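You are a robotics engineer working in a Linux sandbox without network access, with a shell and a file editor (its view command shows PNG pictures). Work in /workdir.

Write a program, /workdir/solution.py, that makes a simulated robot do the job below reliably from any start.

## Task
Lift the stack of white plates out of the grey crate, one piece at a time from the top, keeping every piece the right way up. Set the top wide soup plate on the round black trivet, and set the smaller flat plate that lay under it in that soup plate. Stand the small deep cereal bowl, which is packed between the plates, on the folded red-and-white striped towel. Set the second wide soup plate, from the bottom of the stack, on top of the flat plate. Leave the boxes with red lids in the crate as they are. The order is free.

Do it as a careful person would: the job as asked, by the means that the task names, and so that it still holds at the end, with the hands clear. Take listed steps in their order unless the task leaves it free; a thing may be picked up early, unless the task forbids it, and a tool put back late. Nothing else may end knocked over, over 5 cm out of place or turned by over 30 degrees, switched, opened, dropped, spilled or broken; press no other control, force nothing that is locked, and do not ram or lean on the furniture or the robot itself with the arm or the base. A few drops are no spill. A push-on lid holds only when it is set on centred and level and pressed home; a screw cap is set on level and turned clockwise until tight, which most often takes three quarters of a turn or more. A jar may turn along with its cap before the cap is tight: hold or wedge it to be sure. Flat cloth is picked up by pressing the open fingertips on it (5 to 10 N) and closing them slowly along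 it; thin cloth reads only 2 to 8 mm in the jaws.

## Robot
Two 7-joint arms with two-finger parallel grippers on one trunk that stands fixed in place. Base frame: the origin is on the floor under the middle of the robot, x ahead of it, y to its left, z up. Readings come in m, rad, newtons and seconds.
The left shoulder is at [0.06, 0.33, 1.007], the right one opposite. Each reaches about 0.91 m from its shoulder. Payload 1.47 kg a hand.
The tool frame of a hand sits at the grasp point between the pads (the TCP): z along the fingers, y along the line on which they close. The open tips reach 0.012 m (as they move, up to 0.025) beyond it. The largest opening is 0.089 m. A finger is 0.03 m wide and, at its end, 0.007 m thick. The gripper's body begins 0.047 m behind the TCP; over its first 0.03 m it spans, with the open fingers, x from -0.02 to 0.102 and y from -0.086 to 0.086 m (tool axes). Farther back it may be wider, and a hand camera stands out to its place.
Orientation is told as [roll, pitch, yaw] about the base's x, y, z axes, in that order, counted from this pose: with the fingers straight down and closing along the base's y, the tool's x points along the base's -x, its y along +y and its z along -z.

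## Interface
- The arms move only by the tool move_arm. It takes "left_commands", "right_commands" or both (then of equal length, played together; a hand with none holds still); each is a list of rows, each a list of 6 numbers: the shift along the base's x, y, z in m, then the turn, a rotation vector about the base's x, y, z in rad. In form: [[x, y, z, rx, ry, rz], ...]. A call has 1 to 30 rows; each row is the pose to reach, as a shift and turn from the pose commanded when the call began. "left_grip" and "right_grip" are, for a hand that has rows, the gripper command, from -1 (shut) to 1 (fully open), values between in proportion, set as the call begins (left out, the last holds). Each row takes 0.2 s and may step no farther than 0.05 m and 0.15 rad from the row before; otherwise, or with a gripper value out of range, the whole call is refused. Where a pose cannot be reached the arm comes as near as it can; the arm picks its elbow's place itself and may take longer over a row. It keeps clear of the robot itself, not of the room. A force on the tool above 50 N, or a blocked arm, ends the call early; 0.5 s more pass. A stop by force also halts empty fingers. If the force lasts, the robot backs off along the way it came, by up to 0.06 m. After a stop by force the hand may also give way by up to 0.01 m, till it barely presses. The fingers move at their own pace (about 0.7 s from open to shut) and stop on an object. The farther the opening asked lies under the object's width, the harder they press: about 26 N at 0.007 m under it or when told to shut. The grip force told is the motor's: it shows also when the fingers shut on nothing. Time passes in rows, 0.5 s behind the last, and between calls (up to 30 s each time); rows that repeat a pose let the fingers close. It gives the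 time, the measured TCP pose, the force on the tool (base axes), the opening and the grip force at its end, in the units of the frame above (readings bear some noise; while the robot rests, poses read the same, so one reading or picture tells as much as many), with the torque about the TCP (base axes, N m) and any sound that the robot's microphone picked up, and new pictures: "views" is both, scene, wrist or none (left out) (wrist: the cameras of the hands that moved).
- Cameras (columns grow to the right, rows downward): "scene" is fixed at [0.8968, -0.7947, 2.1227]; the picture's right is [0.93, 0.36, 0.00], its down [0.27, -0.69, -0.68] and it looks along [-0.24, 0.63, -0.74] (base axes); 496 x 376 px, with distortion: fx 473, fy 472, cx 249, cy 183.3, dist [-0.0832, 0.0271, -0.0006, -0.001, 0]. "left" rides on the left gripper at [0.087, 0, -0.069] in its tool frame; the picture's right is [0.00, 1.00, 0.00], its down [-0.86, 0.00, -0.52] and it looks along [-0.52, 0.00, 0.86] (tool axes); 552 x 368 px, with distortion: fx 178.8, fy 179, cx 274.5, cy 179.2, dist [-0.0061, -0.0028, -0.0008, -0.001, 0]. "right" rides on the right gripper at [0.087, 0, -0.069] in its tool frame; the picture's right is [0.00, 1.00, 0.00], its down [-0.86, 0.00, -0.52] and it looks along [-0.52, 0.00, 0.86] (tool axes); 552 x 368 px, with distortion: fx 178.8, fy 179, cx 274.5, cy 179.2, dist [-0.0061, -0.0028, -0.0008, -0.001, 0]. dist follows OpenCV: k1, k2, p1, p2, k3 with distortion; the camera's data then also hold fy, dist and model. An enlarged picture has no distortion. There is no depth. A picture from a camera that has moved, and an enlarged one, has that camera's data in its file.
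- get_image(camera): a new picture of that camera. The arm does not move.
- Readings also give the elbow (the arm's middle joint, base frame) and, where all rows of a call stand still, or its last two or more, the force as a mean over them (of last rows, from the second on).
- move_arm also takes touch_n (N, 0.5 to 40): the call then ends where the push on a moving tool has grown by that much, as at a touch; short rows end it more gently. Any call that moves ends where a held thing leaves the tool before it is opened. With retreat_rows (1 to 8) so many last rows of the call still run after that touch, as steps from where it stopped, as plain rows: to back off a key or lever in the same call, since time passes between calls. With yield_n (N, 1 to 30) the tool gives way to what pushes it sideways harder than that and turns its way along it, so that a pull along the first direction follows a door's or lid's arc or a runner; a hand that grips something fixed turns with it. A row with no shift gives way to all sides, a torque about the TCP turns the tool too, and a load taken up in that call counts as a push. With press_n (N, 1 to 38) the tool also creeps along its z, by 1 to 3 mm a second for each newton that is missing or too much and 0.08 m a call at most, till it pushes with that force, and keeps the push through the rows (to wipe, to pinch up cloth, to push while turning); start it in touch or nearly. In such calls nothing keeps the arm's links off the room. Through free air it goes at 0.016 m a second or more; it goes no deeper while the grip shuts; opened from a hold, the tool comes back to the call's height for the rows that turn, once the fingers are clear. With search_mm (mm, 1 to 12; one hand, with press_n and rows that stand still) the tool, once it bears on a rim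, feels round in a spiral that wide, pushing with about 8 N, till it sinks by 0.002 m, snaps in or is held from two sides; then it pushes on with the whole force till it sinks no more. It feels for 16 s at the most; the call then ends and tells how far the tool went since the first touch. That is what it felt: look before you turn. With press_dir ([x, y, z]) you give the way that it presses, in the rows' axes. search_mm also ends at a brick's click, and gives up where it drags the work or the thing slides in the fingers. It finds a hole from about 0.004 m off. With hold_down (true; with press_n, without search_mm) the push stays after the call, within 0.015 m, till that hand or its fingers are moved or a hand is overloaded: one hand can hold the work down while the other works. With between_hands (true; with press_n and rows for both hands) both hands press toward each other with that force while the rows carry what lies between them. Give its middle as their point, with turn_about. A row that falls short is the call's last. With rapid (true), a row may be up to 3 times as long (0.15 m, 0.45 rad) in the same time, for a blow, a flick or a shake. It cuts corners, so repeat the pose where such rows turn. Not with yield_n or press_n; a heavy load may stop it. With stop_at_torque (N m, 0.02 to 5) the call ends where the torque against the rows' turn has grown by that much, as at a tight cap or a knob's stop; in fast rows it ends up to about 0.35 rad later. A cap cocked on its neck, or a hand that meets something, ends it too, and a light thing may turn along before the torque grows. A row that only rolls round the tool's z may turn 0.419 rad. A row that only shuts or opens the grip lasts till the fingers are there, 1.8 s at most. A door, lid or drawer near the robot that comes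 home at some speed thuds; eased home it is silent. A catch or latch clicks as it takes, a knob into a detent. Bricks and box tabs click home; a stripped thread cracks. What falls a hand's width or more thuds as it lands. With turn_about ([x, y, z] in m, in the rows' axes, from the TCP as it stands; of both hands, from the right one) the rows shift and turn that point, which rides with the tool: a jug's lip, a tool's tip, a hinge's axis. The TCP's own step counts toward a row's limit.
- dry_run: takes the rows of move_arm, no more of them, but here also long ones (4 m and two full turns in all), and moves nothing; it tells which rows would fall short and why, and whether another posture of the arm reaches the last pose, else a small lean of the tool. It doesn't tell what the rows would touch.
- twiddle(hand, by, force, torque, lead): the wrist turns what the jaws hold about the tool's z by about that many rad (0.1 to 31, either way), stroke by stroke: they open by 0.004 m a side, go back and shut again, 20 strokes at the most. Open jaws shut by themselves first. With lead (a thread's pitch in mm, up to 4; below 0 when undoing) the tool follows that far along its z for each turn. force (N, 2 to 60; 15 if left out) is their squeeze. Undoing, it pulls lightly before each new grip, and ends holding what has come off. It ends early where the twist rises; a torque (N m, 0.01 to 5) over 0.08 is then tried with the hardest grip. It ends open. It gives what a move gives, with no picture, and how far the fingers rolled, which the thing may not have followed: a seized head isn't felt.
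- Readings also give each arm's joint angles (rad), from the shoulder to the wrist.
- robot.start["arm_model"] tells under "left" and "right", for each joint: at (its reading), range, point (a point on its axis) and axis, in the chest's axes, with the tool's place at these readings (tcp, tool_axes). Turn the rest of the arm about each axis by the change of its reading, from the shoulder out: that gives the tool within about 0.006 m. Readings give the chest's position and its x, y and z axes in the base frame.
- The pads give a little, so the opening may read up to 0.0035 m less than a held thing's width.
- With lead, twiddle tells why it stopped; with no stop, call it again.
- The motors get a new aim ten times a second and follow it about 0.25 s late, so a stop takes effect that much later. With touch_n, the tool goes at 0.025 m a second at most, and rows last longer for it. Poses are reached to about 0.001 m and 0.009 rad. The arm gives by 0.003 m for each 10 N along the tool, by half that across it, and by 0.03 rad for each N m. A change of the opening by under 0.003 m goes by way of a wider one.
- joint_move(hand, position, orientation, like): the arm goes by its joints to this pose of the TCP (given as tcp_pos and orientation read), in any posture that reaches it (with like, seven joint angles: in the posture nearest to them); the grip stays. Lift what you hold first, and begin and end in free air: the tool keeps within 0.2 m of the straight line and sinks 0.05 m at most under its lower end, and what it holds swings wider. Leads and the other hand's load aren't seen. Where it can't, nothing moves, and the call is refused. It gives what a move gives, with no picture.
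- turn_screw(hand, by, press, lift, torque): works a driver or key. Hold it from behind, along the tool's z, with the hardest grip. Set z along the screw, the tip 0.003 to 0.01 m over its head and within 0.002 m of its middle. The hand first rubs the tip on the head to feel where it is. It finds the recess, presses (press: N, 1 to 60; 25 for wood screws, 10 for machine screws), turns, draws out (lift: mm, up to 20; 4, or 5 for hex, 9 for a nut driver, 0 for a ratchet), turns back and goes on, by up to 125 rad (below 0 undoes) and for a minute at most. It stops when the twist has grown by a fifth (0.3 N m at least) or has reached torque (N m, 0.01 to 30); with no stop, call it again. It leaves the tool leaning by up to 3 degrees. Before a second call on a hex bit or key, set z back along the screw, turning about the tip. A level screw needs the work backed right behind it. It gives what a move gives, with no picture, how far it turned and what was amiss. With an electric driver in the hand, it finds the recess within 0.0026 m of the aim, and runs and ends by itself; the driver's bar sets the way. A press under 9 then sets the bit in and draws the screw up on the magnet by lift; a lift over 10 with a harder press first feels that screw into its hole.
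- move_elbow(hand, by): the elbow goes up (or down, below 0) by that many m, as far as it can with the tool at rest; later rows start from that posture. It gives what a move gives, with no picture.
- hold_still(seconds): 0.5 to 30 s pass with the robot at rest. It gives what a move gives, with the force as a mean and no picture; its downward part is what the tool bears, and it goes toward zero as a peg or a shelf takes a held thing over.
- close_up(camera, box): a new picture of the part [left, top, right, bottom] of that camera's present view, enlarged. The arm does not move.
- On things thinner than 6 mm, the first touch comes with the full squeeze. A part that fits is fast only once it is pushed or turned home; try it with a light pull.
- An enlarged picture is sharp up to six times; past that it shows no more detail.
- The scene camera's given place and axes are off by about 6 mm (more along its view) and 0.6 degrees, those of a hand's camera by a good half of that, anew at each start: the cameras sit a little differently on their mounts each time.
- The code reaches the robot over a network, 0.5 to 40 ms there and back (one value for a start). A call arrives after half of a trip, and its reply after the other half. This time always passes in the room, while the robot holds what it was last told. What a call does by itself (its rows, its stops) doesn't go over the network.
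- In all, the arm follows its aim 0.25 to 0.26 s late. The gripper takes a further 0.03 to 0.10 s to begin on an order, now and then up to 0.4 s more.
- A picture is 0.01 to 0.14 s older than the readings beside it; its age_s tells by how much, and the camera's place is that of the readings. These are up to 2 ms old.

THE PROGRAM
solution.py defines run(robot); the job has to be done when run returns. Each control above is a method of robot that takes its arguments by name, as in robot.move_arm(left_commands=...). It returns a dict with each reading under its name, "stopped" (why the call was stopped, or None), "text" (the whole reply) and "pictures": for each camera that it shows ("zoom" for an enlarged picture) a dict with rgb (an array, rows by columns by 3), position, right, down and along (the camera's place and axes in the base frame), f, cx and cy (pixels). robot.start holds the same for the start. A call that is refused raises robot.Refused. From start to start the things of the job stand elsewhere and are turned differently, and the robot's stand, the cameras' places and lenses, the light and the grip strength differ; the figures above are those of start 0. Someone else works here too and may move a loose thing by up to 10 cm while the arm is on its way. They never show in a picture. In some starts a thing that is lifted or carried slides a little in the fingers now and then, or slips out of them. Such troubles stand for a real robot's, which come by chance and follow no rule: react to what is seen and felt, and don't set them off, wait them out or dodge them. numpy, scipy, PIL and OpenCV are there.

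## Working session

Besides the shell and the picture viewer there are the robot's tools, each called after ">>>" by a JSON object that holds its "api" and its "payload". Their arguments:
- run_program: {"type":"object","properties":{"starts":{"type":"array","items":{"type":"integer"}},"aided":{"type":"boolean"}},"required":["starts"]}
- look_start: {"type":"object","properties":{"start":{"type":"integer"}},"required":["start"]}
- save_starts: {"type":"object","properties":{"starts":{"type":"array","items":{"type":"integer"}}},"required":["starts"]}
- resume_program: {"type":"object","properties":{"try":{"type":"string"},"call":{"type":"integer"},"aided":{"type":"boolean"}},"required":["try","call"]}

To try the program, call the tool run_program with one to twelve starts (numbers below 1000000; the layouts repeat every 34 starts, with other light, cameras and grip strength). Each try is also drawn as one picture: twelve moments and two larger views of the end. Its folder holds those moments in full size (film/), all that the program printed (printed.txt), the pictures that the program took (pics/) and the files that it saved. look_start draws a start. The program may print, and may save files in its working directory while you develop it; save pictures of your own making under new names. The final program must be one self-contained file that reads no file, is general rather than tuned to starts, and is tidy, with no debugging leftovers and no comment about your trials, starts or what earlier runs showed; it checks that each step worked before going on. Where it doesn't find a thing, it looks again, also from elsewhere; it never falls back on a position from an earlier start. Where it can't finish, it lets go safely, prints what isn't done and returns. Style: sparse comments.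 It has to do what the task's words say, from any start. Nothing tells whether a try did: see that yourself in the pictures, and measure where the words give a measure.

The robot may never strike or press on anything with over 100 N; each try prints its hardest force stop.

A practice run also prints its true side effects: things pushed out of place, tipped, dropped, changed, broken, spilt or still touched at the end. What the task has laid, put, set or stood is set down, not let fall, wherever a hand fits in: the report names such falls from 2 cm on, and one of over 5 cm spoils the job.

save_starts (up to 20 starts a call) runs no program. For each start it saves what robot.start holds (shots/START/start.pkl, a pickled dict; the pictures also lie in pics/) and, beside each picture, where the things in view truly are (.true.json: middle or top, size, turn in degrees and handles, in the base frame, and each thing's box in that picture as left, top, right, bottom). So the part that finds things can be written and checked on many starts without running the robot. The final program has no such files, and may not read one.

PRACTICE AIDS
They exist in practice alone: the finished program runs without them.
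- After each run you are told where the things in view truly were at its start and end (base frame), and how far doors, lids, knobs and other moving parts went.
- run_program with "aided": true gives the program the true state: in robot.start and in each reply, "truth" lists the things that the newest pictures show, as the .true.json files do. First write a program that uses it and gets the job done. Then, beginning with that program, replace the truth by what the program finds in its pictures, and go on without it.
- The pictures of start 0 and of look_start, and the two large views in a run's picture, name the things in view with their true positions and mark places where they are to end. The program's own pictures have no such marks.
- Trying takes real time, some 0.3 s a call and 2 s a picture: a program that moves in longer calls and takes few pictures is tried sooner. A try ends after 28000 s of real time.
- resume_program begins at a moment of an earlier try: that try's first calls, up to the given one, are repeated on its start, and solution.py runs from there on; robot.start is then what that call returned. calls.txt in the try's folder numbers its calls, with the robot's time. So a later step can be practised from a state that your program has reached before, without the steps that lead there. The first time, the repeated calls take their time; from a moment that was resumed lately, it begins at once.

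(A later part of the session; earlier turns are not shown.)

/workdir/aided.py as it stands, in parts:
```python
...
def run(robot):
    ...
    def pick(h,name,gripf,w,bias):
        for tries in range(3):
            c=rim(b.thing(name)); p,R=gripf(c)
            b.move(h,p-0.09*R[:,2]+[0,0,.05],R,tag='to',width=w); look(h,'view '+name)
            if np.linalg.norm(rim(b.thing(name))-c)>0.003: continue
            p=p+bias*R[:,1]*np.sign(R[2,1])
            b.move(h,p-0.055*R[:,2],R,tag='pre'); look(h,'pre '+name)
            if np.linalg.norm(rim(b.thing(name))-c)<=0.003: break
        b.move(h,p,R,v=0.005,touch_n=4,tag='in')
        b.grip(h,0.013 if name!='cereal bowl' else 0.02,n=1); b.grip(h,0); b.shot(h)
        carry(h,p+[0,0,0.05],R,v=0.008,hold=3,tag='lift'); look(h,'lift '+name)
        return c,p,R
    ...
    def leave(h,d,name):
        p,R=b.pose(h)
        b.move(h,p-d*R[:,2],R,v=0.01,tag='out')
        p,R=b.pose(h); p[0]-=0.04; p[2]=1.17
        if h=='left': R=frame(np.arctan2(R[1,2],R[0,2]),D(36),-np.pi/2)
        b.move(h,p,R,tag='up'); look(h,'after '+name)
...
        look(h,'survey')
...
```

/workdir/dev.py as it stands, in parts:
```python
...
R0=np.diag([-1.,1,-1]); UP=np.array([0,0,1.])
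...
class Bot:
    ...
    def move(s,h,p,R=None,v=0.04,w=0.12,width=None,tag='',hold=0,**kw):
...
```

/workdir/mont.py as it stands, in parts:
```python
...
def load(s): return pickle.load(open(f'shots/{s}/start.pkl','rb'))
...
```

```bash
cd /workdir; grep -B16 -A8 LOST runs/011_start12/trace.txt | cut -c1-250; echo; grep -h -E "heard|out of reach|plan|psi" runs/011_start*/trace.txt | cut -c1-250 | uniq
```

```text
       side pla [0.928, 0.289, 0.958] t8 | striped  [0.932, 0.289, 0.952] t0
slide 0.110 97.1 [0.8196, 0.2965, 1.0057] F [-0.6, 1.3, 0.3] T [0.02, -0.02, 0.05] w 0.0264 {}
       side pla [0.922, 0.289, 0.949] t2 | striped  [0.928, 0.289, 0.952] t0
out 99.2 [0.8061, 0.2973, 1.0313] F [0.3, 0.1, 0.1] T [-0.01, -0.03, -0.03] w 0.0264 {}
up 100.5 [0.766, 0.2982, 1.168] F [0.6, 1.2, 0.1] T [0.03, -0.01, -0.03] w 0.0264 {}
home 104.0 [0.4545, 0.2385, 1.317] F [0.3, -0.6, -0.5] T [0.05, 0.01, 0.01] w 0.0264 {}
park 106.9 [0.3282, 0.5779, 1.3311] F [-0.3, -0.6, 0.8] T [0.0, 0.02, 0.02] w 0.0264 {}
psi 55 [(np.float64(0.5698138935253303), np.float64(2.3736477827122884)), (np.float64(0.6212466582540739), np.float64(2.8623399732707004))]
to 109.9 [0.6821, -0.0812, 1.2537] F [-0.6, 0.9, -0.2] T [-0.01, 0.01, 0.02] w 0.0334 {}
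pre 110.8 [0.7059, -0.0656, 1.1841] F [0.1, -0.3, 3.6] T [0.0, -0.09, 0.04] w 0.0341 {}
       cereal b [0.802, -0.08, 1.129] t0
in 112.0 [0.7083, -0.0637, 1.1835] F [0.8, 0.5, 1.9] T [-0.06, -0.08, 0.01] w 0.0341 {'stopped in row 3 (right hand)': 'the force on the tool changed by as much as was asked; the c'}
grip 112.9 [0.7077, -0.0634, 1.1833] F [-0.2, 1.2, 1.9] T [-0.03, -0.02, 0.02] w 0.0197 {}
grip 114.2 [0.7073, -0.0629, 1.1821] F [0.7, 0.2, 0.2] T [0.0, 0.0, 0.02] w 0.0 {}
       cereal b [0.803, -0.084, 1.129] t0
lift 116.8 [0.7428, -0.0368, 1.2037] F [-0.6, -0.6, -0.4] T [0.04, 0.02, 0.01] w 0.0 {}
LOST
wait 119.3 [0.7429, -0.037, 1.2037] F [-0.6, 0.4, 0.2] T [0.02, 0.01, 0.02] w 0.0 {}

plan [0.137 2.932 0.508 0.032]
plan [0.226 2.932 0.494 0.021]
psi 40 [(np.float64(0.5649383072210176), np.float64(2.443460952792061)), (np.float64(0.6119692360010208), np.float64(3.001966313430247))]
plan [0.165 3.142 0.612 0.065]
plan [0.166 2.234 0.611 0.038]
plan [0.152 3.072 0.553 0.032]
plan [0.241 3.072 0.54  0.021]
psi 55 [(np.float64(0.5698138935253303), np.float64(2.3736477827122884)), (np.float64(0.6212466582540739), np.float64(2.8623399732707004))]
plan [0.146 2.932 0.534 0.032]
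plan [0.234 2.932 0.519 0.021]
psi 35 [(np.float64(0.6118968089240449), np.float64(2.443460952792061)), (np.float64(0.6055116400436463), np.float64(2.9321531433504737))]
plan [0.161 3.072 0.606 0.068]
plan [0.16  2.443 0.588 0.037]
```

```bash
cd /workdir; python3 - <<'E'
s=open('aided.py').read()
s=s.replace("""            b.move(h,p-0.055*R[:,2],R,tag='pre')""","""            back=R[:,2]
            if name=='cereal bowl': back=-(UP-R[2,1]*R[:,1]); back/=np.linalg.norm(back)
            b.move(h,p-0.055*back,R,tag='pre')""")
s=s.replace("""        b.move(h,p-d*R[:,2],R,v=0.01,tag='out')""","""        back=R[:,2]
        if name=='bowl': back=-(UP-R[2,1]*R[:,1]); back/=np.linalg.norm(back)
        b.move(h,p-d*back,R,v=0.01,tag='out')""")
open('aided.py','w').write(s)
E
cp aided.py solution.py
```

```text
(no output)
```

>>> {"api": "run_program", "payload": {"starts": [12,3,4,5,6,7,8,9,10,13], "aided": true}}

```text
start 12: the program ran to its end; ended at 183 s after 146 calls; force stops 0; side effects: none; picture: runs/012_start12/film.png
truly, at the start (base frame, m): striped soup bowl middle [0.809, -0.075, 1.188], turned 0.0 degrees; trivet middle [0.931, 0.287, 0.919], turned -103.0 degrees; side plate middle [0.8, -0.08, 1.168], turned 0.0 degrees; cereal bowl middle [0.8, -0.08, 1.129], turned 0.0 degrees; folded tea towel middle [0.68, 0.261, 0.918], turned -2.0 degrees; striped soup bowl middle [0.8, -0.08, 1.113], turned 0.0 degrees
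truly, at the end (base frame, m): striped soup bowl middle [0.929, 0.289, 0.952], turned 27.0 degrees; trivet middle [0.931, 0.287, 0.919], turned -103.0 degrees; side plate middle [0.924, 0.289, 0.949], turned 24.0 degrees; cereal bowl middle [0.682, 0.257, 0.961], turned 25.0 degrees; folded tea towel middle [0.68, 0.261, 0.918], turned -2.0 degrees; striped soup bowl middle [0.93, 0.293, 0.969], turned 4.0 degrees
truly, parts that move: top sink unit drawer slides from 0 (shut) to 475 (open) mm: 0 at the start, 0 to 0 on the way, 0 at the end; second sink unit drawer slides from 0 (shut) to 475 (open) mm: 0 at the start, 0 to 0 on the way, 0 at the end

start 3: the program ran to its end; ended at 180 s after 146 calls; force stops 0; side effects: none; picture: runs/012_start3/film.png
truly, at the start (base frame, m): striped soup bowl middle [0.759, -0.125, 1.188], turned 0.0 degrees; trivet middle [0.885, 0.237, 0.919], turned -175.0 degrees; side plate middle [0.75, -0.13, 1.168], turned 0.0 degrees; cereal bowl middle [0.75, -0.13, 1.129], turned 0.0 degrees; folded tea towel middle [0.638, 0.204, 0.918], turned 121.0 degrees; striped soup bowl middle [0.75, -0.13, 1.113], turned 0.0 degrees
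truly, at the end (base frame, m): striped soup bowl middle [0.88, 0.236, 0.952], turned 25.0 degrees; trivet middle [0.885, 0.237, 0.919], turned -175.0 degrees; side plate middle [0.873, 0.235, 0.949], turned 23.0 degrees; cereal bowl middle [0.641, 0.211, 0.961], turned 38.0 degrees; folded tea towel middle [0.638, 0.204, 0.918], turned 121.0 degrees; striped soup bowl middle [0.884, 0.233, 0.969], turned 2.0 degrees
truly, parts that move: top sink unit drawer slides from 0 (shut) to 475 (open) mm: 0 at the start, 0 to 0 on the way, 0 at the end; second sink unit drawer slides from 0 (shut) to 475 (open) mm: 0 at the start, 0 to 0 on the way, 0 at the end

start 4: the program ran to its end; ended at 181 s after 146 calls; force stops 0; side effects: none; picture: runs/012_start4/film.png
truly, at the start (base frame, m): striped soup bowl middle [0.759, -0.125, 1.188], turned 0.0 degrees; trivet middle [0.869, 0.176, 0.919], turned 15.0 degrees; side plate middle [0.75, -0.13, 1.168], turned 0.0 degrees; cereal bowl middle [0.75, -0.13, 1.129], turned 0.0 degrees; folded tea towel middle [0.624, 0.231, 0.918], turned 73.0 degrees; striped soup bowl middle [0.75, -0.13, 1.113], turned 0.0 degrees
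truly, at the end (base frame, m): striped soup bowl middle [0.87, 0.179, 0.952], turned 22.0 degrees; side plate middle [0.86, 0.179, 0.949], turned 21.0 degrees; cereal bowl middle [0.628, 0.234, 0.961], turned 38.0 degrees; folded tea towel middle [0.624, 0.231, 0.918], turned 73.0 degrees; striped soup bowl middle [0.871, 0.176, 0.969], turned -15.0 degrees
truly, parts that move: top sink unit drawer slides from 0 (shut) to 475 (open) mm: 0 at the start, 0 to 0 on the way, 0 at the end; second sink unit drawer slides from 0 (shut) to 475 (open) mm: 0 at the start, 0 to 0 on the way, 0 at the end

start 5: the program ran to its end; ended at 181 s after 146 calls; force stops 0; side effects: none; picture: runs/012_start5/film.png
truly, at the start (base frame, m): striped soup bowl middle [0.759, -0.125, 1.188], turned 0.0 degrees; trivet middle [0.838, 0.225, 0.919], turned 5.0 degrees; side plate middle [0.75, -0.13, 1.168], turned 0.0 degrees; cereal bowl middle [0.75, -0.13, 1.129], turned 0.0 degrees; folded tea towel middle [0.597, 0.236, 0.918], turned -66.0 degrees; striped soup bowl middle [0.75, -0.13, 1.113], turned 0.0 degrees
truly, at the end (base frame, m): striped soup bowl middle [0.837, 0.226, 0.952], turned 25.0 degrees; side plate middle [0.828, 0.227, 0.949], turned 24.0 degrees; cereal bowl middle [0.597, 0.235, 0.961], turned 34.0 degrees; folded tea towel middle [0.597, 0.236, 0.918], turned -66.0 degrees; striped soup bowl middle [0.838, 0.226, 0.969], turned -7.0 degrees
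truly, parts that move: top sink unit drawer slides from 0 (shut) to 475 (open) mm: 0 at the start, 0 to 0 on the way, 0 at the end; second sink unit drawer slides from 0 (shut) to 475 (open) mm: 0 at the start, 0 to 0 on the way, 0 at the end

start 6: the program ran to its end; ended at 180 s after 146 calls; force stops 0; side effects: none; picture: runs/012_start6/film.png
truly, at the start (base frame, m): striped soup bowl middle [0.809, -0.125, 1.188], turned 0.0 degrees; trivet middle [0.893, 0.163, 0.919], turned 165.0 degrees; side plate middle [0.8, -0.13, 1.168], turned 0.0 degrees; cereal bowl middle [0.8, -0.13, 1.129], turned 0.0 degrees; folded tea towel middle [0.655, 0.178, 0.918], turned 110.0 degrees; striped soup bowl middle [0.8, -0.13, 1.113], turned 0.0 degrees
truly, at the end (base frame, m): striped soup bowl middle [0.899, 0.165, 0.952], turned 21.0 degrees; trivet middle [0.893, 0.163, 0.919], turned 165.0 degrees; side plate middle [0.89, 0.165, 0.949], turned 18.0 degrees; cereal bowl middle [0.654, 0.174, 0.961], turned 26.0 degrees; folded tea towel middle [0.655, 0.178, 0.918], turned 110.0 degrees; striped soup bowl middle [0.901, 0.164, 0.969], turned -7.0 degrees
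truly, parts that move: top sink unit drawer slides from 0 (shut) to 475 (open) mm: 0 at the start, 0 to 0 on the way, 0 at the end; second sink unit drawer slides from 0 (shut) to 475 (open) mm: 0 at the start, 0 to 0 on the way, 0 at the end

start 7: the program ran to its end; ended at 186 s after 146 calls; force stops 0; side effects: none; picture: runs/012_start7/film.png
truly, at the start (base frame, m): striped soup bowl middle [0.809, -0.125, 1.188], turned 0.0 degrees; trivet middle [0.893, 0.206, 0.919], turned -156.0 degrees; side plate middle [0.8, -0.13, 1.168], turned 0.0 degrees; cereal bowl middle [0.8, -0.13, 1.129], turned 0.0 degrees; folded tea towel middle [0.646, 0.146, 0.918], turned 115.0 degrees; striped soup bowl middle [0.8, -0.13, 1.113], turned 0.0 degrees
truly, at the end (base frame, m): striped soup bowl middle [0.893, 0.206, 0.952], turned 24.0 degrees; trivet middle [0.893, 0.206, 0.919], turned -156.0 degrees; side plate middle [0.885, 0.207, 0.949], turned 22.0 degrees; cereal bowl middle [0.648, 0.152, 0.961], turned 34.0 degrees; folded tea towel middle [0.646, 0.146, 0.918], turned 115.0 degrees; striped soup bowl middle [0.893, 0.207, 0.969], turned 9.0 degrees
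truly, parts that move: top sink unit drawer slides from 0 (shut) to 475 (open) mm: 0 at the start, 0 to 0 on the way, 0 at the end; second sink unit drawer slides from 0 (shut) to 475 (open) mm: 0 at the start, 0 to 0 on the way, 0 at the end

start 8: the program ran to its end; ended at 170 s after 146 calls; force stops 0; side effects: none; picture: runs/012_start8/film.png
truly, at the start (base frame, m): striped soup bowl middle [0.709, -0.125, 1.188], turned 0.0 degrees; trivet middle [0.799, 0.158, 0.919], turned -171.0 degrees; side plate middle [0.7, -0.13, 1.168], turned 0.0 degrees; cereal bowl middle [0.7, -0.13, 1.129], turned 0.0 degrees; folded tea towel middle [0.554, 0.141, 0.918], turned 155.0 degrees; striped soup bowl middle [0.7, -0.13, 1.113], turned 0.0 degrees
truly, at the end (base frame, m): striped soup bowl middle [0.801, 0.159, 0.952], turned 23.0 degrees; side plate middle [0.792, 0.162, 0.949], turned 20.0 degrees; cereal bowl middle [0.558, 0.135, 0.961], turned 21.0 degrees; folded tea towel middle [0.555, 0.141, 0.918], turned 155.0 degrees; striped soup bowl middle [0.803, 0.156, 0.969], turned 3.0 degrees; oblong box lid middle [0.7, -0.13, 1.081], turned 0.0 degrees
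truly, parts that move: second sink unit drawer slides from 0 (shut) to 475 (open) mm: 0 at the start, 0 to 0 on the way, 0 at the end; top sink unit drawer slides from 0 (shut) to 475 (open) mm: 0 at the start, 0 to 0 on the way, 0 at the end

start 9: the program ran to its end; ended at 177 s after 146 calls; force stops 0; side effects: none; picture: runs/012_start9/film.png
truly, at the start (base frame, m): striped soup bowl middle [0.759, -0.125, 1.188], turned 0.0 degrees; trivet middle [0.915, 0.233, 0.919], turned -170.0 degrees; side plate middle [0.75, -0.13, 1.168], turned 0.0 degrees; cereal bowl middle [0.75, -0.13, 1.129], turned 0.0 degrees; folded tea towel middle [0.616, 0.177, 0.918], turned 62.0 degrees; striped soup bowl middle [0.75, -0.13, 1.113], turned 0.0 degrees
truly, at the end (base frame, m): striped soup bowl middle [0.914, 0.27, 0.952], turned 32.0 degrees; trivet middle [0.915, 0.233, 0.919], turned -170.0 degrees; side plate middle [0.918, 0.267, 0.949], turned 38.0 degrees; cereal bowl middle [0.615, 0.176, 0.961], turned 25.0 degrees; folded tea towel middle [0.616, 0.177, 0.918], turned 62.0 degrees; striped soup bowl middle [0.915, 0.271, 0.969], turned 30.0 degrees
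truly, parts that move: top sink unit drawer slides from 0 (shut) to 475 (open) mm: 0 at the start, 0 to 0 on the way, 0 at the end; second sink unit drawer slides from 0 (shut) to 475 (open) mm: 0 at the start, 0 to 0 on the way, 0 at the end

start 10: the program ran to its end; ended at 180 s after 146 calls; force stops 0; side effects: none; picture: runs/012_start10/film.png
truly, at the start (base frame, m): striped soup bowl middle [0.709, -0.175, 1.188], turned 0.0 degrees; trivet middle [0.825, 0.174, 0.919], turned -5.0 degrees; side plate middle [0.7, -0.18, 1.168], turned 0.0 degrees; cereal bowl middle [0.7, -0.18, 1.129], turned 0.0 degrees; folded tea towel middle [0.55, 0.12, 0.918], turned -49.0 degrees; striped soup bowl middle [0.7, -0.18, 1.113], turned 0.0 degrees
truly, at the end (base frame, m): striped soup bowl middle [0.823, 0.171, 0.952], turned 25.0 degrees; trivet middle [0.825, 0.174, 0.919], turned -5.0 degrees; side plate middle [0.816, 0.171, 0.949], turned 27.0 degrees; cereal bowl middle [0.55, 0.121, 0.961], turned 29.0 degrees; folded tea towel middle [0.55, 0.12, 0.918], turned -49.0 degrees; striped soup bowl middle [0.823, 0.17, 0.969], turned 17.0 degrees; oblong box lid middle [0.7, -0.18, 1.081], turned 0.0 degrees; food box middle [0.7, -0.18, 1.052], turned 0.0 degrees
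truly, parts that move: top sink unit drawer slides from 0 (shut) to 475 (open) mm: 0 at the start, 0 to 0 on the way, 0 at the end; second sink unit drawer slides from 0 (shut) to 475 (open) mm: 0 at the start, 0 to 0 on the way, 0 at the end

start 13: the program ran to its end; ended at 185 s after 146 calls; force stops 0; side effects: none; picture: runs/012_start13/film.png
truly, at the start (base frame, m): striped soup bowl middle [0.709, -0.075, 1.188], turned 0.0 degrees; trivet middle [0.823, 0.282, 0.919], turned -88.0 degrees; side plate middle [0.7, -0.08, 1.168], turned 0.0 degrees; cereal bowl middle [0.7, -0.08, 1.129], turned 0.0 degrees; folded tea towel middle [0.582, 0.299, 0.918], turned -176.0 degrees; striped soup bowl middle [0.7, -0.08, 1.113], turned 0.0 degrees
truly, at the end (base frame, m): striped soup bowl middle [0.821, 0.282, 0.952], turned 28.0 degrees; side plate middle [0.813, 0.281, 0.949], turned 26.0 degrees; cereal bowl middle [0.581, 0.295, 0.961], turned 27.0 degrees; folded tea towel middle [0.582, 0.299, 0.918], turned -176.0 degrees; striped soup bowl middle [0.823, 0.283, 0.969], turned -6.0 degrees
truly, parts that move: top sink unit drawer slides from 0 (shut) to 475 (open) mm: 0 at the start, 0 to 0 on the way, 0 at the end
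```

```bash
cd /workdir; grep -H -E "heard|out of reach|psi" runs/012_start*/trace.txt | sed 's/np.float64//g; s/runs.012_//' | cut -c1-200; cat > slides.py <<'E'
import pickle,sys,numpy as np
from dev import *
np.set_printoptions(precision=1,suppress=True,linewidth=200)
for d in sys.argv[1:]:
    log=pickle.load(open(d+'/log.pkl','rb')); out={}
    for r in log:
        tag=r.get('tag','')
        if tag.split(' ')[0] in('mid','over','hover','down'):
            n=tag.split(' ')[1]; h='right' if n=='bowl' else 'left'; st=r['state']
            p=np.array(st[h+'_tcp_pos']); R=Rot.from_euler('xyz',st[h+'_orientation']).as_matrix()@R0
            name={'top':'striped soup bowl','last':'striped soup bowl','flat':'side plate','bowl':'cereal bowl'}[n]
            t=max([t for t in r['truth'] if t['name']==name],key=lambda t:t['centre'][2])
            out.setdefault(n,[]).append(1000*R.T@(t['centre']-p))
    print(d[5:],st['left_finger_force'],' '.join('%s %s~%.0f'%(n,np.round(v[0]),np.ptp(v,axis=0).max()) for n,v in out.items()))
E
python3 slides.py runs/012_start*; grep -A40 "down" runs/012_start5/trace.txt | grep -E -A1 "^(touch|open|pivot|slide|out)" | grep -v "^--" | cut -c1-150 | sed -n '4,32p'
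```

```text
start10/trace.txt:psi 25 [((0.5686973595185442), (2.652900463031381)), ((0.549979499837159), (3.141592653589793))]
start12/trace.txt:psi 55 [((0.5698138935253303), (2.3736477827122884)), ((0.6212466582540739), (2.8623399732707004))]
start13/trace.txt:slide 0.090 93.2 [0.7295, 0.2894, 0.9945] F [0.7, -0.3, 2.8] T [-0.02, 0.02, 0.06] w 0.0261 {'left hand out of reach, approa': 'row 5 (row 5: the arm is stretched; short by 0.002 m a
start13/trace.txt:slide 0.110 95.1 [0.7182, 0.2898, 0.9988] F [2.6, 0.1, 0.6] T [-0.01, -0.06, 0.0] w 0.0261 {'left hand out of reach, approa': 'row 6 (row 6: the arm is stretched; short by 0.004 m an
start13/trace.txt:psi 45 [((0.5223391208488367), (2.5132741228718345)), ((0.6133752574634825), (3.001966313430247))]
start13/trace.txt:over 164.4 [0.6944, 0.2569, 1.1841] F [-0.5, -0.3, -5.7] T [0.38, 0.47, -0.03] w 0.0041 {'left hand out of reach, approa': 'row 1 (row 1: the arm is stretched; short by 0.008 m and 0
start13/trace.txt:hover 166.2 [0.7098, 0.3063, 1.1458] F [0.0, 0.6, -5.4] T [0.32, 0.47, 0.01] w 0.0041 {'left hand out of reach, approa': 'row 4 (row 4: the arm is stretched; short by 0.01 m and 0.0 
start13/trace.txt:down 168.8 [0.7245, 0.3459, 1.0637] F [0.6, -0.2, -4.8] T [0.39, 0.46, 0.02] w 0.0041 {'left hand out of reach, approa': 'row 5 (row 5: the arm is stretched; short by 0.009 m and 0.0
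start13/trace.txt:slide 0.132 178.3 [0.7227, 0.3617, 1.0076] F [0.6, -1.1, -0.3] T [0.0, -0.02, 0.0] w 0.0164 {'left hand out of reach, approa': 'row 3 (row 3: the arm is stretched; short by 0.004 m a
start3/trace.txt:psi 35 [((0.5821879540002647), (2.5132741228718345)), ((0.6181192061605724), (3.001966313430247))]
start4/trace.txt:psi 40 [((0.5649383072210176), (2.443460952792061)), ((0.609491342928519), (3.001966313430247))]
start5/trace.txt:psi 35 [((0.5821879540002647), (2.5132741228718345)), ((0.6123257270470845), (3.07177948351002))]
start6/trace.txt:psi 35 [((0.6213725427205481), (2.5132741228718345)), ((0.6143087543038549), (2.9321531433504737))]
start7/trace.txt:psi 35 [((0.6213725427205481), (2.5132741228718345)), ((0.5907149300616719), (2.9321531433504737))]
start8/trace.txt:psi 25 [((0.5785762148973667), (2.722713633111154)), ((0.563716015103358), (3.141592653589793))]
start9/trace.txt:psi 25 [((0.6153955213992931), (2.722713633111154)), ((0.620754009865599), (3.141592653589793))]
012_start10 26.6 top [ -3.  53. 108.]~370 flat [-1. 31. 97.]~1 bowl [-13.  62.  39.]~1 last [ -2.  53. 109.]~1
012_start12 26.2 top [  4.  53. 106.]~380 flat [ 2. 31. 98.]~1 bowl [-30.  64.  27.]~1 last [  4.  53. 107.]~1
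012_start13 26.2 top [  2.  56. 104.]~372 flat [ 1. 31. 98.]~1 bowl [-25.  63.  30.]~1 last [  1.  55. 105.]~1
012_start3 24.4 top [  1.  55. 105.]~384 flat [-1. 31. 99.]~1 bowl [-19.  65.  45.]~1 last [ -1.  55. 109.]~10
012_start4 23.1 top [  2.  55. 106.]~327 flat [-2. 31. 96.]~1 bowl [-22.  64.  35.]~3 last [ -1.  48. 112.]~14
012_start5 26.0 top [  1.  55. 106.]~365 flat [-0. 31. 98.]~1 bowl [-20.  63.  36.]~2 last [  1.  54. 109.]~1
012_start6 26.6 top [  4.  54. 106.]~309 flat [-0. 30. 97.]~1 bowl [-19.  63.  36.]~1 last [ -0.  49. 119.]~1
012_start7 26.3 top [ -0.  55. 105.]~348 flat [ 1. 30. 98.]~1 bowl [-19.  64.  38.]~2 last [  1.  55. 106.]~1
012_start8 26.3 top [ -2.  55. 106.]~304 flat [ 1. 30. 97.]~1 bowl [-25.  59.  64.]~26 last [ -2.  54. 109.]~1
012_start9 26.0 top [  8.  -1. 135.]~410 flat [ -2.  -7. 114.]~29 bowl [-14.  63.  40.]~1 last [  0.  55. 106.]~3
up 56.4 [0.6388, 0.247, 1.1712] F [0.0, 0.8, 0.2] T [-0.04, -0.01, -0.03] w 0.022 {}
touch 87.7 [0.7414, 0.2404, 0.9917] F [0.0, -0.5, -2.5] T [0.01, 0.11, -0.01] w 0.0047 {'stopped in row 15 (left hand)': 'the force on the tool change
       side pla [0.84, 0.226, 0.965] t9
open 88.9 [0.7442, 0.2392, 0.9953] F [-2.5, 1.0, -0.5] T [-0.02, 0.07, 0.04] w 0.0123 {}
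pivot 90.4 [0.7457, 0.2396, 0.9915] F [-1.6, 0.2, -1.7] T [0.01, 0.0, 0.03] w 0.0123 {}
open 91.6 [0.7498, 0.2385, 0.9966] F [-1.5, 1.3, -1.3] T [0.01, 0.02, 0.04] w 0.0267 {}
slide 0.090 93.9 [0.751, 0.238, 0.9923] F [-0.4, -1.5, 2.3] T [-0.05, 0.04, 0.04] w 0.0261 {}
       side pla [0.838, 0.225, 0.959] t8 | striped  [0.842, 0.225, 0.952] t0
slide 0.110 97.0 [0.7306, 0.2422, 1.0049] F [0.3, 0.3, 0.2] T [0.01, -0.01, -0.01] w 0.0262 {}
       side pla [0.828, 0.227, 0.949] t4 | striped  [0.837, 0.226, 0.952] t0
out 98.3 [0.718, 0.2434, 1.0308] F [0.0, 0.6, -0.6] T [0.01, -0.01, -0.02] w 0.0262 {}
up 99.7 [0.6771, 0.2435, 1.1707] F [0.2, 0.7, -0.4] T [0.02, -0.01, 0.04] w 0.0262 {}
touch 130.6 [0.5258, 0.2317, 0.9846] F [0.0, 0.5, -0.8] T [-0.02, 0.16, -0.01] w 0.0138 {'stopped in row 15 (right hand)': 'the force on the tool chan
       cereal b [0.597, 0.235, 0.961] t1
out 133.4 [0.5139, 0.2312, 1.0329] F [-0.6, -0.8, 0.3] T [0.03, 0.01, -0.01] w 0.0282 {}
up 134.7 [0.4745, 0.2315, 1.1688] F [-0.5, -0.5, -1.4] T [0.0, -0.02, 0.0] w 0.0282 {}
touch 169.1 [0.7459, 0.301, 0.9989] F [1.3, 0.8, -2.9] T [0.08, 0.26, 0.0] w 0.0043 {'stopped in row 17 (left hand)': 'the force on the tool changed b
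       striped  [0.837, 0.225, 0.971] t4
open 170.3 [0.7491, 0.3004, 1.0024] F [-0.8, 0.9, -1.7] T [-0.03, 0.05, 0.0] w 0.0125 {}
       striped  [0.838, 0.225, 0.97] t5
slide 0.112 172.4 [0.7426, 0.3062, 1.0044] F [-0.1, 0.4, 0.3] T [0.02, 0.02, -0.01] w 0.0165 {}
       striped  [0.838, 0.226, 0.969] t4
slide 0.132 174.6 [0.728, 0.317, 1.0191] F [-0.3, -1.0, 0.3] T [0.02, -0.01, -0.02] w 0.0165 {}
out 176.0 [0.7132, 0.3292, 1.0418] F [0.0, -0.1, 0.1] T [0.02, 0.02, -0.02] w 0.0165 {}
up 177.5 [0.6736, 0.3285, 1.1702] F [0.3, -0.4, 0.7] T [0.04, 0.01, -0.04] w 0.0165 {}
```

```bash
cd /workdir && ls && cat dev.py && cat aided.py
```

```text
__pycache__
aided.py
dev.py
kin.py
lib0.py
mont.py
pics
reach.py
runs
sheet.py
shots
slides.py
solution.py
start0
summ.py
view
import numpy as np, pickle, os, time
from scipy.spatial.transform import Rotation as Rot
R0=np.diag([-1.,1,-1]); UP=np.array([0,0,1.])
def rpy(R): return [float(a) for a in Rot.from_matrix(R@R0).as_euler('xyz')]
def frame(head,down,roll):
    z=np.array([np.cos(head)*np.cos(down),np.sin(head)*np.cos(down),-np.sin(down)])
    y=np.array([np.sin(head),-np.cos(head),0]); x=np.cross(y,z)
    return np.column_stack([x,y,z])@Rot.from_rotvec([0,0,roll]).as_matrix()
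def rimgrip(c,r,az,slope,depth,psi,flip):
    o=np.array([np.cos(az),np.sin(az),0]); t=np.array([-o[1],o[0],0])
    d=-np.cos(slope)*o-np.sin(slope)*UP; n=-np.sin(slope)*o+np.cos(slope)*UP
    z=np.cos(psi)*d+np.sin(psi)*t; y=flip*n
    return np.asarray(c)+r*o+depth*d, np.column_stack([np.cross(y,z),y,z])
class Bot:
    def __init__(s,robot): s.robot=robot; s.start=pickle.load(open("/workdir/shots/1/start.pkl","rb")); s.r=robot.start; s.log=[]; s.truth=robot.start.get('truth')
    def pose(s,h): return np.array(s.r[h+'_tcp_pos']), Rot.from_euler('xyz',s.r[h+'_orientation']).as_matrix()@R0
    def note(s,h,tag):
        r=s.r
        print(tag,r['clock'],r[h+'_tcp_pos'],'F',r[h+'_wrist_force'],'T',r[h+'_torque'],'w',r[h+'_gripper_width'],{k[:30]:str(v)[:60] for k,v in r.items() if 'joints allow' not in k and not k.startswith(('left_','right_','chest')) and k not in('text','truth','pictures','clock','stopped')})
    def move(s,h,p,R=None,v=0.04,w=0.12,width=None,tag='',hold=0,**kw):
        p0,Ra=s.pose(h); R=Ra if R is None else R
        d=np.asarray(p)-p0; rv=Rot.from_matrix(R@Ra.T).as_rotvec()
        n=int(max(1,np.ceil(max(np.linalg.norm(d)/v,np.linalg.norm(rv)/w))))
        if width is not None: kw[h+'_grip']=float(np.clip(2*width/0.0888-1,-1,1))
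        k=0
        while k<n:
            m=min(30-hold,n-k)
            rows=[list(map(float,np.r_[d,rv]*(i+1)/n)) for i in range(m)]; rows+=[rows[-1]]*hold
            s.r=s.robot.move_arm(**{h+'_commands':rows},**kw); k+=m
            if s.r['stopped']: break
        s.note(h,tag); return s.r
    def grip(s,h,width,tag='grip',n=3):
        s.r=s.robot.move_arm(**{h+'_commands':[[0]*6]*n,h+'_grip':float(np.clip(2*width/0.0888-1,-1,1))}); s.note(h,tag)
    def shot(s,cam,box=None):
        r=s.robot.get_image(camera=cam) if box is None else s.robot.close_up(camera=cam,box=box)
        s.log.append(dict(r,state=s.r)); s.truth=r.get('truth'); s.show()
    def show(s):
        s.prev=getattr(s,'prev',set())
        cur=set('%s %s t%s'%(t['name'][:8],t['centre'],t.get('tilt')) for t in s.truth or [] if t['name'] in('striped soup bowl','side plate','cereal bowl','trivet','folded tea towel','dish soap','plastic crate','oblong box lid','square box lid'))
        if cur-s.prev: print('      ',' | '.join(sorted(cur-s.prev)))
        s.prev|=cur
    def thing(s,name,k=0): 
        return sorted([t for t in s.truth if t['name']==name],key=lambda t:-t['centre'][2])[k]
    def save(s): pickle.dump(s.log,open('log.pkl','wb'))
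from kin import Kin
def jmove(b,h,p,R,seed,tag='jm'):
    q,e=Kin(b.start,h).ik(np.asarray(p,float),R,seed)
    b.r=b.robot.joint_move(hand=h,position=list(map(float,p)),orientation=rpy(R),like=list(map(float,q))); b.note(h,tag+' e=%.4f'%e)
D=np.radians
def rim(t): c=np.array(t['centre']); c[2]=t['foot_top_z'][1]-0.0015; return c
def fingerpose(c,az,r,z,a,w,flip=1,s=0.0):
    """pose with the point s behind the lower pad's tip at radius r, height z over c"""
    o=np.array([np.cos(az),np.sin(az),0]); d=-np.cos(a)*o-np.sin(a)*UP; n=-np.sin(a)*o+np.cos(a)*UP
    y=flip*n
    return np.asarray(c)+r*o+z*UP-(0.0247-s)*d+w/2*n, np.column_stack([np.cross(y,d),y,d])
def fingerat(b,h,c,az,w,s=0.0):
    p,R=b.pose(h); n=R[:,1]*np.sign(R[2,1]); q=p+(0.0247-s)*R[:,2]-w/2*n-c
    return q@[np.cos(az),np.sin(az),0],q[2],np.arcsin(-R[2,2])
import sys; sys.path.insert(0,'/workdir')
from dev import *
SH={'left':np.array([.06,.33,1.007]),'right':np.array([.06,-.33,1.007])}
HAND=np.array([[0,.018,-.03,.02],[0,-.018,-.03,.02],[0,.047,-.055,.022],[0,-.047,-.055,.022],[0,.02,-.095,.042],[0,-.02,-.095,.042],[0,0,-.14,.045],[0,0,-.19,.05],[0,0,-.25,.06],[.087,0,-.078,.03]])
def wrist(h,p,R):
    z=R[:,2]; w=p-0.247*z-SH[h]; side=w-(w@z)*z
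    return w-0.076*side/np.linalg.norm(side)
def reach(h,p,R): return np.linalg.norm(wrist(h,p,R))
def balls(h,p,R):
    w=wrist(h,p,R); d=min(np.linalg.norm(w),0.648); u=w/np.linalg.norm(w); a=(d*d+0.2977**2-0.351**2)/(2*d)
    up=UP-u[2]*u; e=a*u+np.sqrt(max(0.2977**2-a*a,0))*up/np.linalg.norm(up)
    return np.vstack([np.c_[p+HAND[:,:3]@R.T,HAND[:,3]]]+[np.r_[SH[h]+w+(e-w)*k,0.06] for k in (0,.25,.5)])
def dist(obs,B):
    best=B[:,2]-0.91-B[:,3]
    for o in obs:
        if o[0]=='cyl': d=np.linalg.norm(B[:,:2]-o[1],axis=1)-o[2]
        else:
            q=np.abs(B[:,:2]-o[1])-o[2]; d=np.linalg.norm(np.maximum(q,0),axis=1)+np.minimum(q.max(1),0)
        e=B[:,2]-o[3]
        best=np.minimum(best,np.hypot(np.maximum(d,0),np.maximum(e,0))+np.minimum(np.maximum(d,e),0)-B[:,3])
    return best.min()
def camframe(pos,head,down):
    R=frame(head,down-D(31),0); return np.array(pos)-R@[0.087,0,-0.069],R
def bowlgrip(c,az,psi):
    p,R=rimgrip(c,0.073,az,D(76),0.008,psi,1)
    if R[2,0]<0: R=R@np.diag([-1,-1,1.])
    return p-0.011*np.sin(psi)*np.array([-np.sin(az),np.cos(az),0]),R
class Lost(Exception): pass
def run(robot):
    sys.stdout=open('trace.txt','w',buffering=1)
    b=Bot(robot); b.shot('scene')
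    def look(h,tag,zoom=None):
        b.shot(h); b.log[-1]['tag']=tag
        tr=b.truth
        for t in b.truth: known[t['name']]=t
        if tag=='survey': zoom=[166,40,466,240]
        if tag.startswith('view'): zoom=[126,10,456,270]
        if zoom is not None: b.shot(h,zoom); b.log[-1]['tag']=tag+'_zoom'; b.truth=tr
        for t in b.truth: known[t['name']]=t
    known={}
    def cal(h):
        tr=b.truth; p,R=b.pose(h); b.move(h,p+[-0.02,0,0.12],frame(np.arctan2(R[1,2],R[0,2])*0.3,D(-35),0),tag='cal'); b.shot(h,[166,170,386,316]); b.log[-1]['tag']='cal'; b.move(h,p,R); b.truth=tr
    def unroll(h):
        m=robot.start['arm_model'][h]; p,R=b.pose(h)
        b.move(h,p,Rot.from_rotvec(-m['at'][6]*np.array(m['axis'][6])).as_matrix()@R,tag='unroll',w=0.14); print(b.r[h+'_joint angles'])
    unroll('right'); b.move('right',*camframe([0.40,-0.40,1.45],D(35),D(48))); print(b.r['right_joint angles']); look('right','survey'); cal('right')
    unroll('left'); b.move('left',*camframe([0.42,0.25,1.42],D(-20),D(50))); print(b.r['left_joint angles']); look('left','survey'); cal('left')
    def obstacles():
        return [('box',np.array(known['plastic crate']['centre'][:2]),np.array([.2,.15]),1.08),('cyl',np.array(known['dish soap']['centre'][:2]) if 'dish soap' in known else np.array(known['plastic crate']['centre'][:2])+[.31,.36],0.04,1.135)]
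    def carry(h,*a,**k):
        r=b.move(h,*a,**k)
        if (r['stopped'] and 'touch_n' not in k) or r[h+'_gripper_width']<0.002: raise Lost
    def pick(h,name,gripf,w,bias):
        for tries in range(3):
            c=rim(b.thing(name)); p,R=gripf(c)
            b.move(h,p-0.09*R[:,2]+[0,0,.05],R,tag='to',width=w); look(h,'view '+name)
            if np.linalg.norm(rim(b.thing(name))-c)>0.003: continue
            p=p+bias*R[:,1]*np.sign(R[2,1])
            back=R[:,2]
            if name=='cereal bowl': back=-(UP-R[2,1]*R[:,1]); back/=np.linalg.norm(back)
            b.move(h,p-0.055*back,R,tag='pre'); look(h,'pre '+name)
            if np.linalg.norm(rim(b.thing(name))-c)<=0.003: break
        b.move(h,p,R,v=0.005,touch_n=4,tag='in')
        b.grip(h,0.013 if name!='cereal bowl' else 0.02,n=1); b.grip(h,0); b.shot(h)
        carry(h,p+[0,0,0.05],R,v=0.008,hold=3,tag='lift'); look(h,'lift '+name)
        return c,p,R
    def place(h,c,p,R,dest,rad,zrim,obs,tilt,touch,name):
        def turned(c2,az,tilt):
            az0=np.arctan2(*(p-c)[1::-1]); Q=Rot.from_rotvec(-tilt*np.array([-np.sin(az),np.cos(az),0])).as_matrix()@Rot.from_rotvec([0,0,az-az0]).as_matrix()
            return c2+Q@(p-c),Q@R
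        def plan():
            c2=np.r_[dest(),zrim]; best=None
            for az in D(np.arange(0,360,4)):
                p2,R2=turned(c2,az,0); hi=p2+[0,0,0.18]
                cost=10*max(0,reach(h,hi,R2)-0.63)+10*max(0,0.03-dist(obs,balls(h,p2,R2)))+0.3*reach(h,p2,R2)
                if best is None or cost<best[0]: best=cost,az,reach(h,hi,R2),dist(obs,balls(h,p2,R2))
            print('plan',np.round(best,3)); return c2,best[1]
        c2,az=plan(); p2,R2=turned(c2,az,0); z=b.pose(h)[0][2]
        while reach(h,np.r_[p2[:2],z],R2)>0.63 and z>p2[2]+0.17: z-=0.01
        a,Ra=b.pose(h); mid=a+0.7*(np.r_[p2[:2],a[2]]-a); Rm=Rot.from_rotvec(0.7*Rot.from_matrix(R2@Ra.T).as_rotvec()).as_matrix()@Ra
        while reach(h,mid,Rm)>0.63: mid[0]-=0.01
        carry(h,mid,Rm,v=0.02,tag='mid'); look(h,'mid '+name)
        c2,az=plan(); p2,R2=turned(c2,az,0)
        carry(h,[p2[0],p2[1],z],R2,v=0.02,hold=3,tag='over'); look(h,'over '+name)
        c2,az=plan(); p2,R2=turned(c2,az,0)
        carry(h,p2+[0,0,0.11],R2,v=0.02,hold=3,tag='hover'); look(h,'hover '+name)
        c2,az=plan(); p2,R2=turned(c2,az,tilt)
        carry(h,p2+[0,0,0.035],R2,v=0.02,hold=3,tag='down'); look(h,'down '+name)
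        carry(h,p2-[0,0,.015],R2,v=0.003,touch_n=touch,tag='touch'); b.shot(h)
        return c2,az
    def leave(h,d,name):
        p,R=b.pose(h)
        back=R[:,2]
        if name=='bowl': back=-(UP-R[2,1]*R[:,1]); back/=np.linalg.norm(back)
        b.move(h,p-d*back,R,v=0.01,tag='out')
        p,R=b.pose(h); p[0]-=0.04; p[2]=1.17
        if h=='left': R=frame(np.arctan2(R[1,2],R[0,2]),D(36),-np.pi/2)
        b.move(h,p,R,tag='up'); look(h,'after '+name)
        if h=='left': b.move(h,*camframe([0.42,0.25,1.42],D(-20),D(50)),tag='home')
        else: b.move(h,[0.45,0.05,1.3],R,tag='back'); b.move(h,*camframe([0.40,-0.40,1.45],D(35),D(48)),tag='home')
        look(h,'survey')
    def facing(c): return np.arctan2(0.33-c[1],0.06-c[0])
    def clear(c):
        c=np.array(c[:2]); best=None
        for dx in np.arange(-.03,.031,.002):
            for dy in np.arange(-.03,.031,.002):
                cost=np.hypot(dx,dy)+5*max(0,0.012-dist(obstacles(),np.array([[c[0]+dx,c[1]+dy,1.05,0.128]])))
                if best is None or cost<best[0]: best=cost,c+[dx,dy]
        return best[1]
    wall=lambda r:(r-0.128)*0.727
    low=lambda: np.array(b.thing('striped soup bowl',-1)['centre'][:2])
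    try:
        h='left'; n='striped soup bowl'
        c,p,R=pick(h,n,lambda c:rimgrip(c,0.128,facing(c),D(35),0.010,0,1),0.028,0.003)
        place(h,c,p,R,lambda:clear(known['trivet']['centre']),0.128,0.9745,obstacles(),0,3,'top')
        b.grip(h,0.022); leave(h,0.05,'top')
        c,p,R=pick(h,'side plate',lambda c:rimgrip(c,0.1,facing(c),D(23),-0.003,0,1),0.024,0.002)
        c2,a2=place(h,c,p,R,low,0.1,0.972,obstacles(),D(11),2.5,'flat'); c0=np.r_[low(),0.976]
        r,z,a=fingerat(b,h,c0,a2,0.004,0.021)
        b.move(h,*fingerpose(c0,a2,r,z,a,0.012,s=0.021),width=0.012,tag='open')
        b.move(h,*fingerpose(c0,a2,r,z-0.003,D(48),0.012,s=0.021),w=0.05,tag='pivot')
        b.move(h,*fingerpose(c0,a2,r,z-0.003,D(48),0.026,s=0.021),width=0.026,tag='open')
        for r,a in [(0.090,62),(0.110,62)]:
            b.move(h,*fingerpose(c0,a2,r,wall(r)+0.015,D(a),0.026),v=0.003,w=0.05,tag='slide %.3f'%r); b.shot(h)
        leave(h,0.03,'flat')
        b.move('left',[0.33,0.58,1.33],frame(0,D(20),0),tag='park'); h='right'; look(h,'survey')
        plates=('cyl',low(),0.128,0.976)
        def gb(c):
            best=None; t=np.r_[known['folded tea towel']['centre'][:2],0.993]
            for psi in range(25,56,5):
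                g=[min(((reach(h,bowlgrip(q,az,-D(psi))[0]+[0,0,dz],bowlgrip(q,az,-D(psi))[1]),az) for az in D(np.arange(0,360,4)))) for q,dz in((c,0.05),(t,0.18))]
                if max(g[0][0],g[1][0])<0.625: break
            print('psi',psi,g); return bowlgrip(c,g[0][1],-D(psi))
        c,p,R=pick(h,'cereal bowl',gb,0.034,0)
        place(h,c,p,R,lambda:known['folded tea towel']['centre'][:2],0.075,0.9935,obstacles()+[plates],0,2.5,'bowl')
        b.grip(h,0.028); leave(h,0.05,'bowl')
        h='left'; b.move(h,*camframe([0.42,0.25,1.42],D(-20),D(50)),tag='home'); look(h,'survey')
        c,p,R=pick(h,n,lambda c:rimgrip(c,0.128,facing(c),D(35),0.010,0,1),0.028,0.003)
        c2,a2=place(h,c,p,R,low,0.128,0.997,obstacles()+[('cyl',np.array(known['cereal bowl']['centre'][:2]),0.075,0.995)],D(6),3,'last'); c0=np.r_[low(),0.976]
        r,z,a=fingerat(b,h,c0,a2,0.004,0.034)
        b.move(h,*fingerpose(c0,a2,r,z,a,0.012,s=0.034),width=0.012,tag='open'); b.shot(h)
        for r,a,g in [(0.112,45,.018),(0.132,50,.016)]:
            b.move(h,*fingerpose(c0,a2,r,wall(r)+g,D(a),0.016),width=0.016,v=0.003,w=0.05,tag='slide %.3f'%r); b.shot(h)
        leave(h,0.03,'last')
    except Lost:
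        print('LOST'); look(h,'lost'); look('scene','lost'); b.r=robot.hold_still(seconds=2); b.note(h,'wait'); look('left','lost'); look('right','lost')
    finally:
        b.shot('scene'); b.save()
        pass
```

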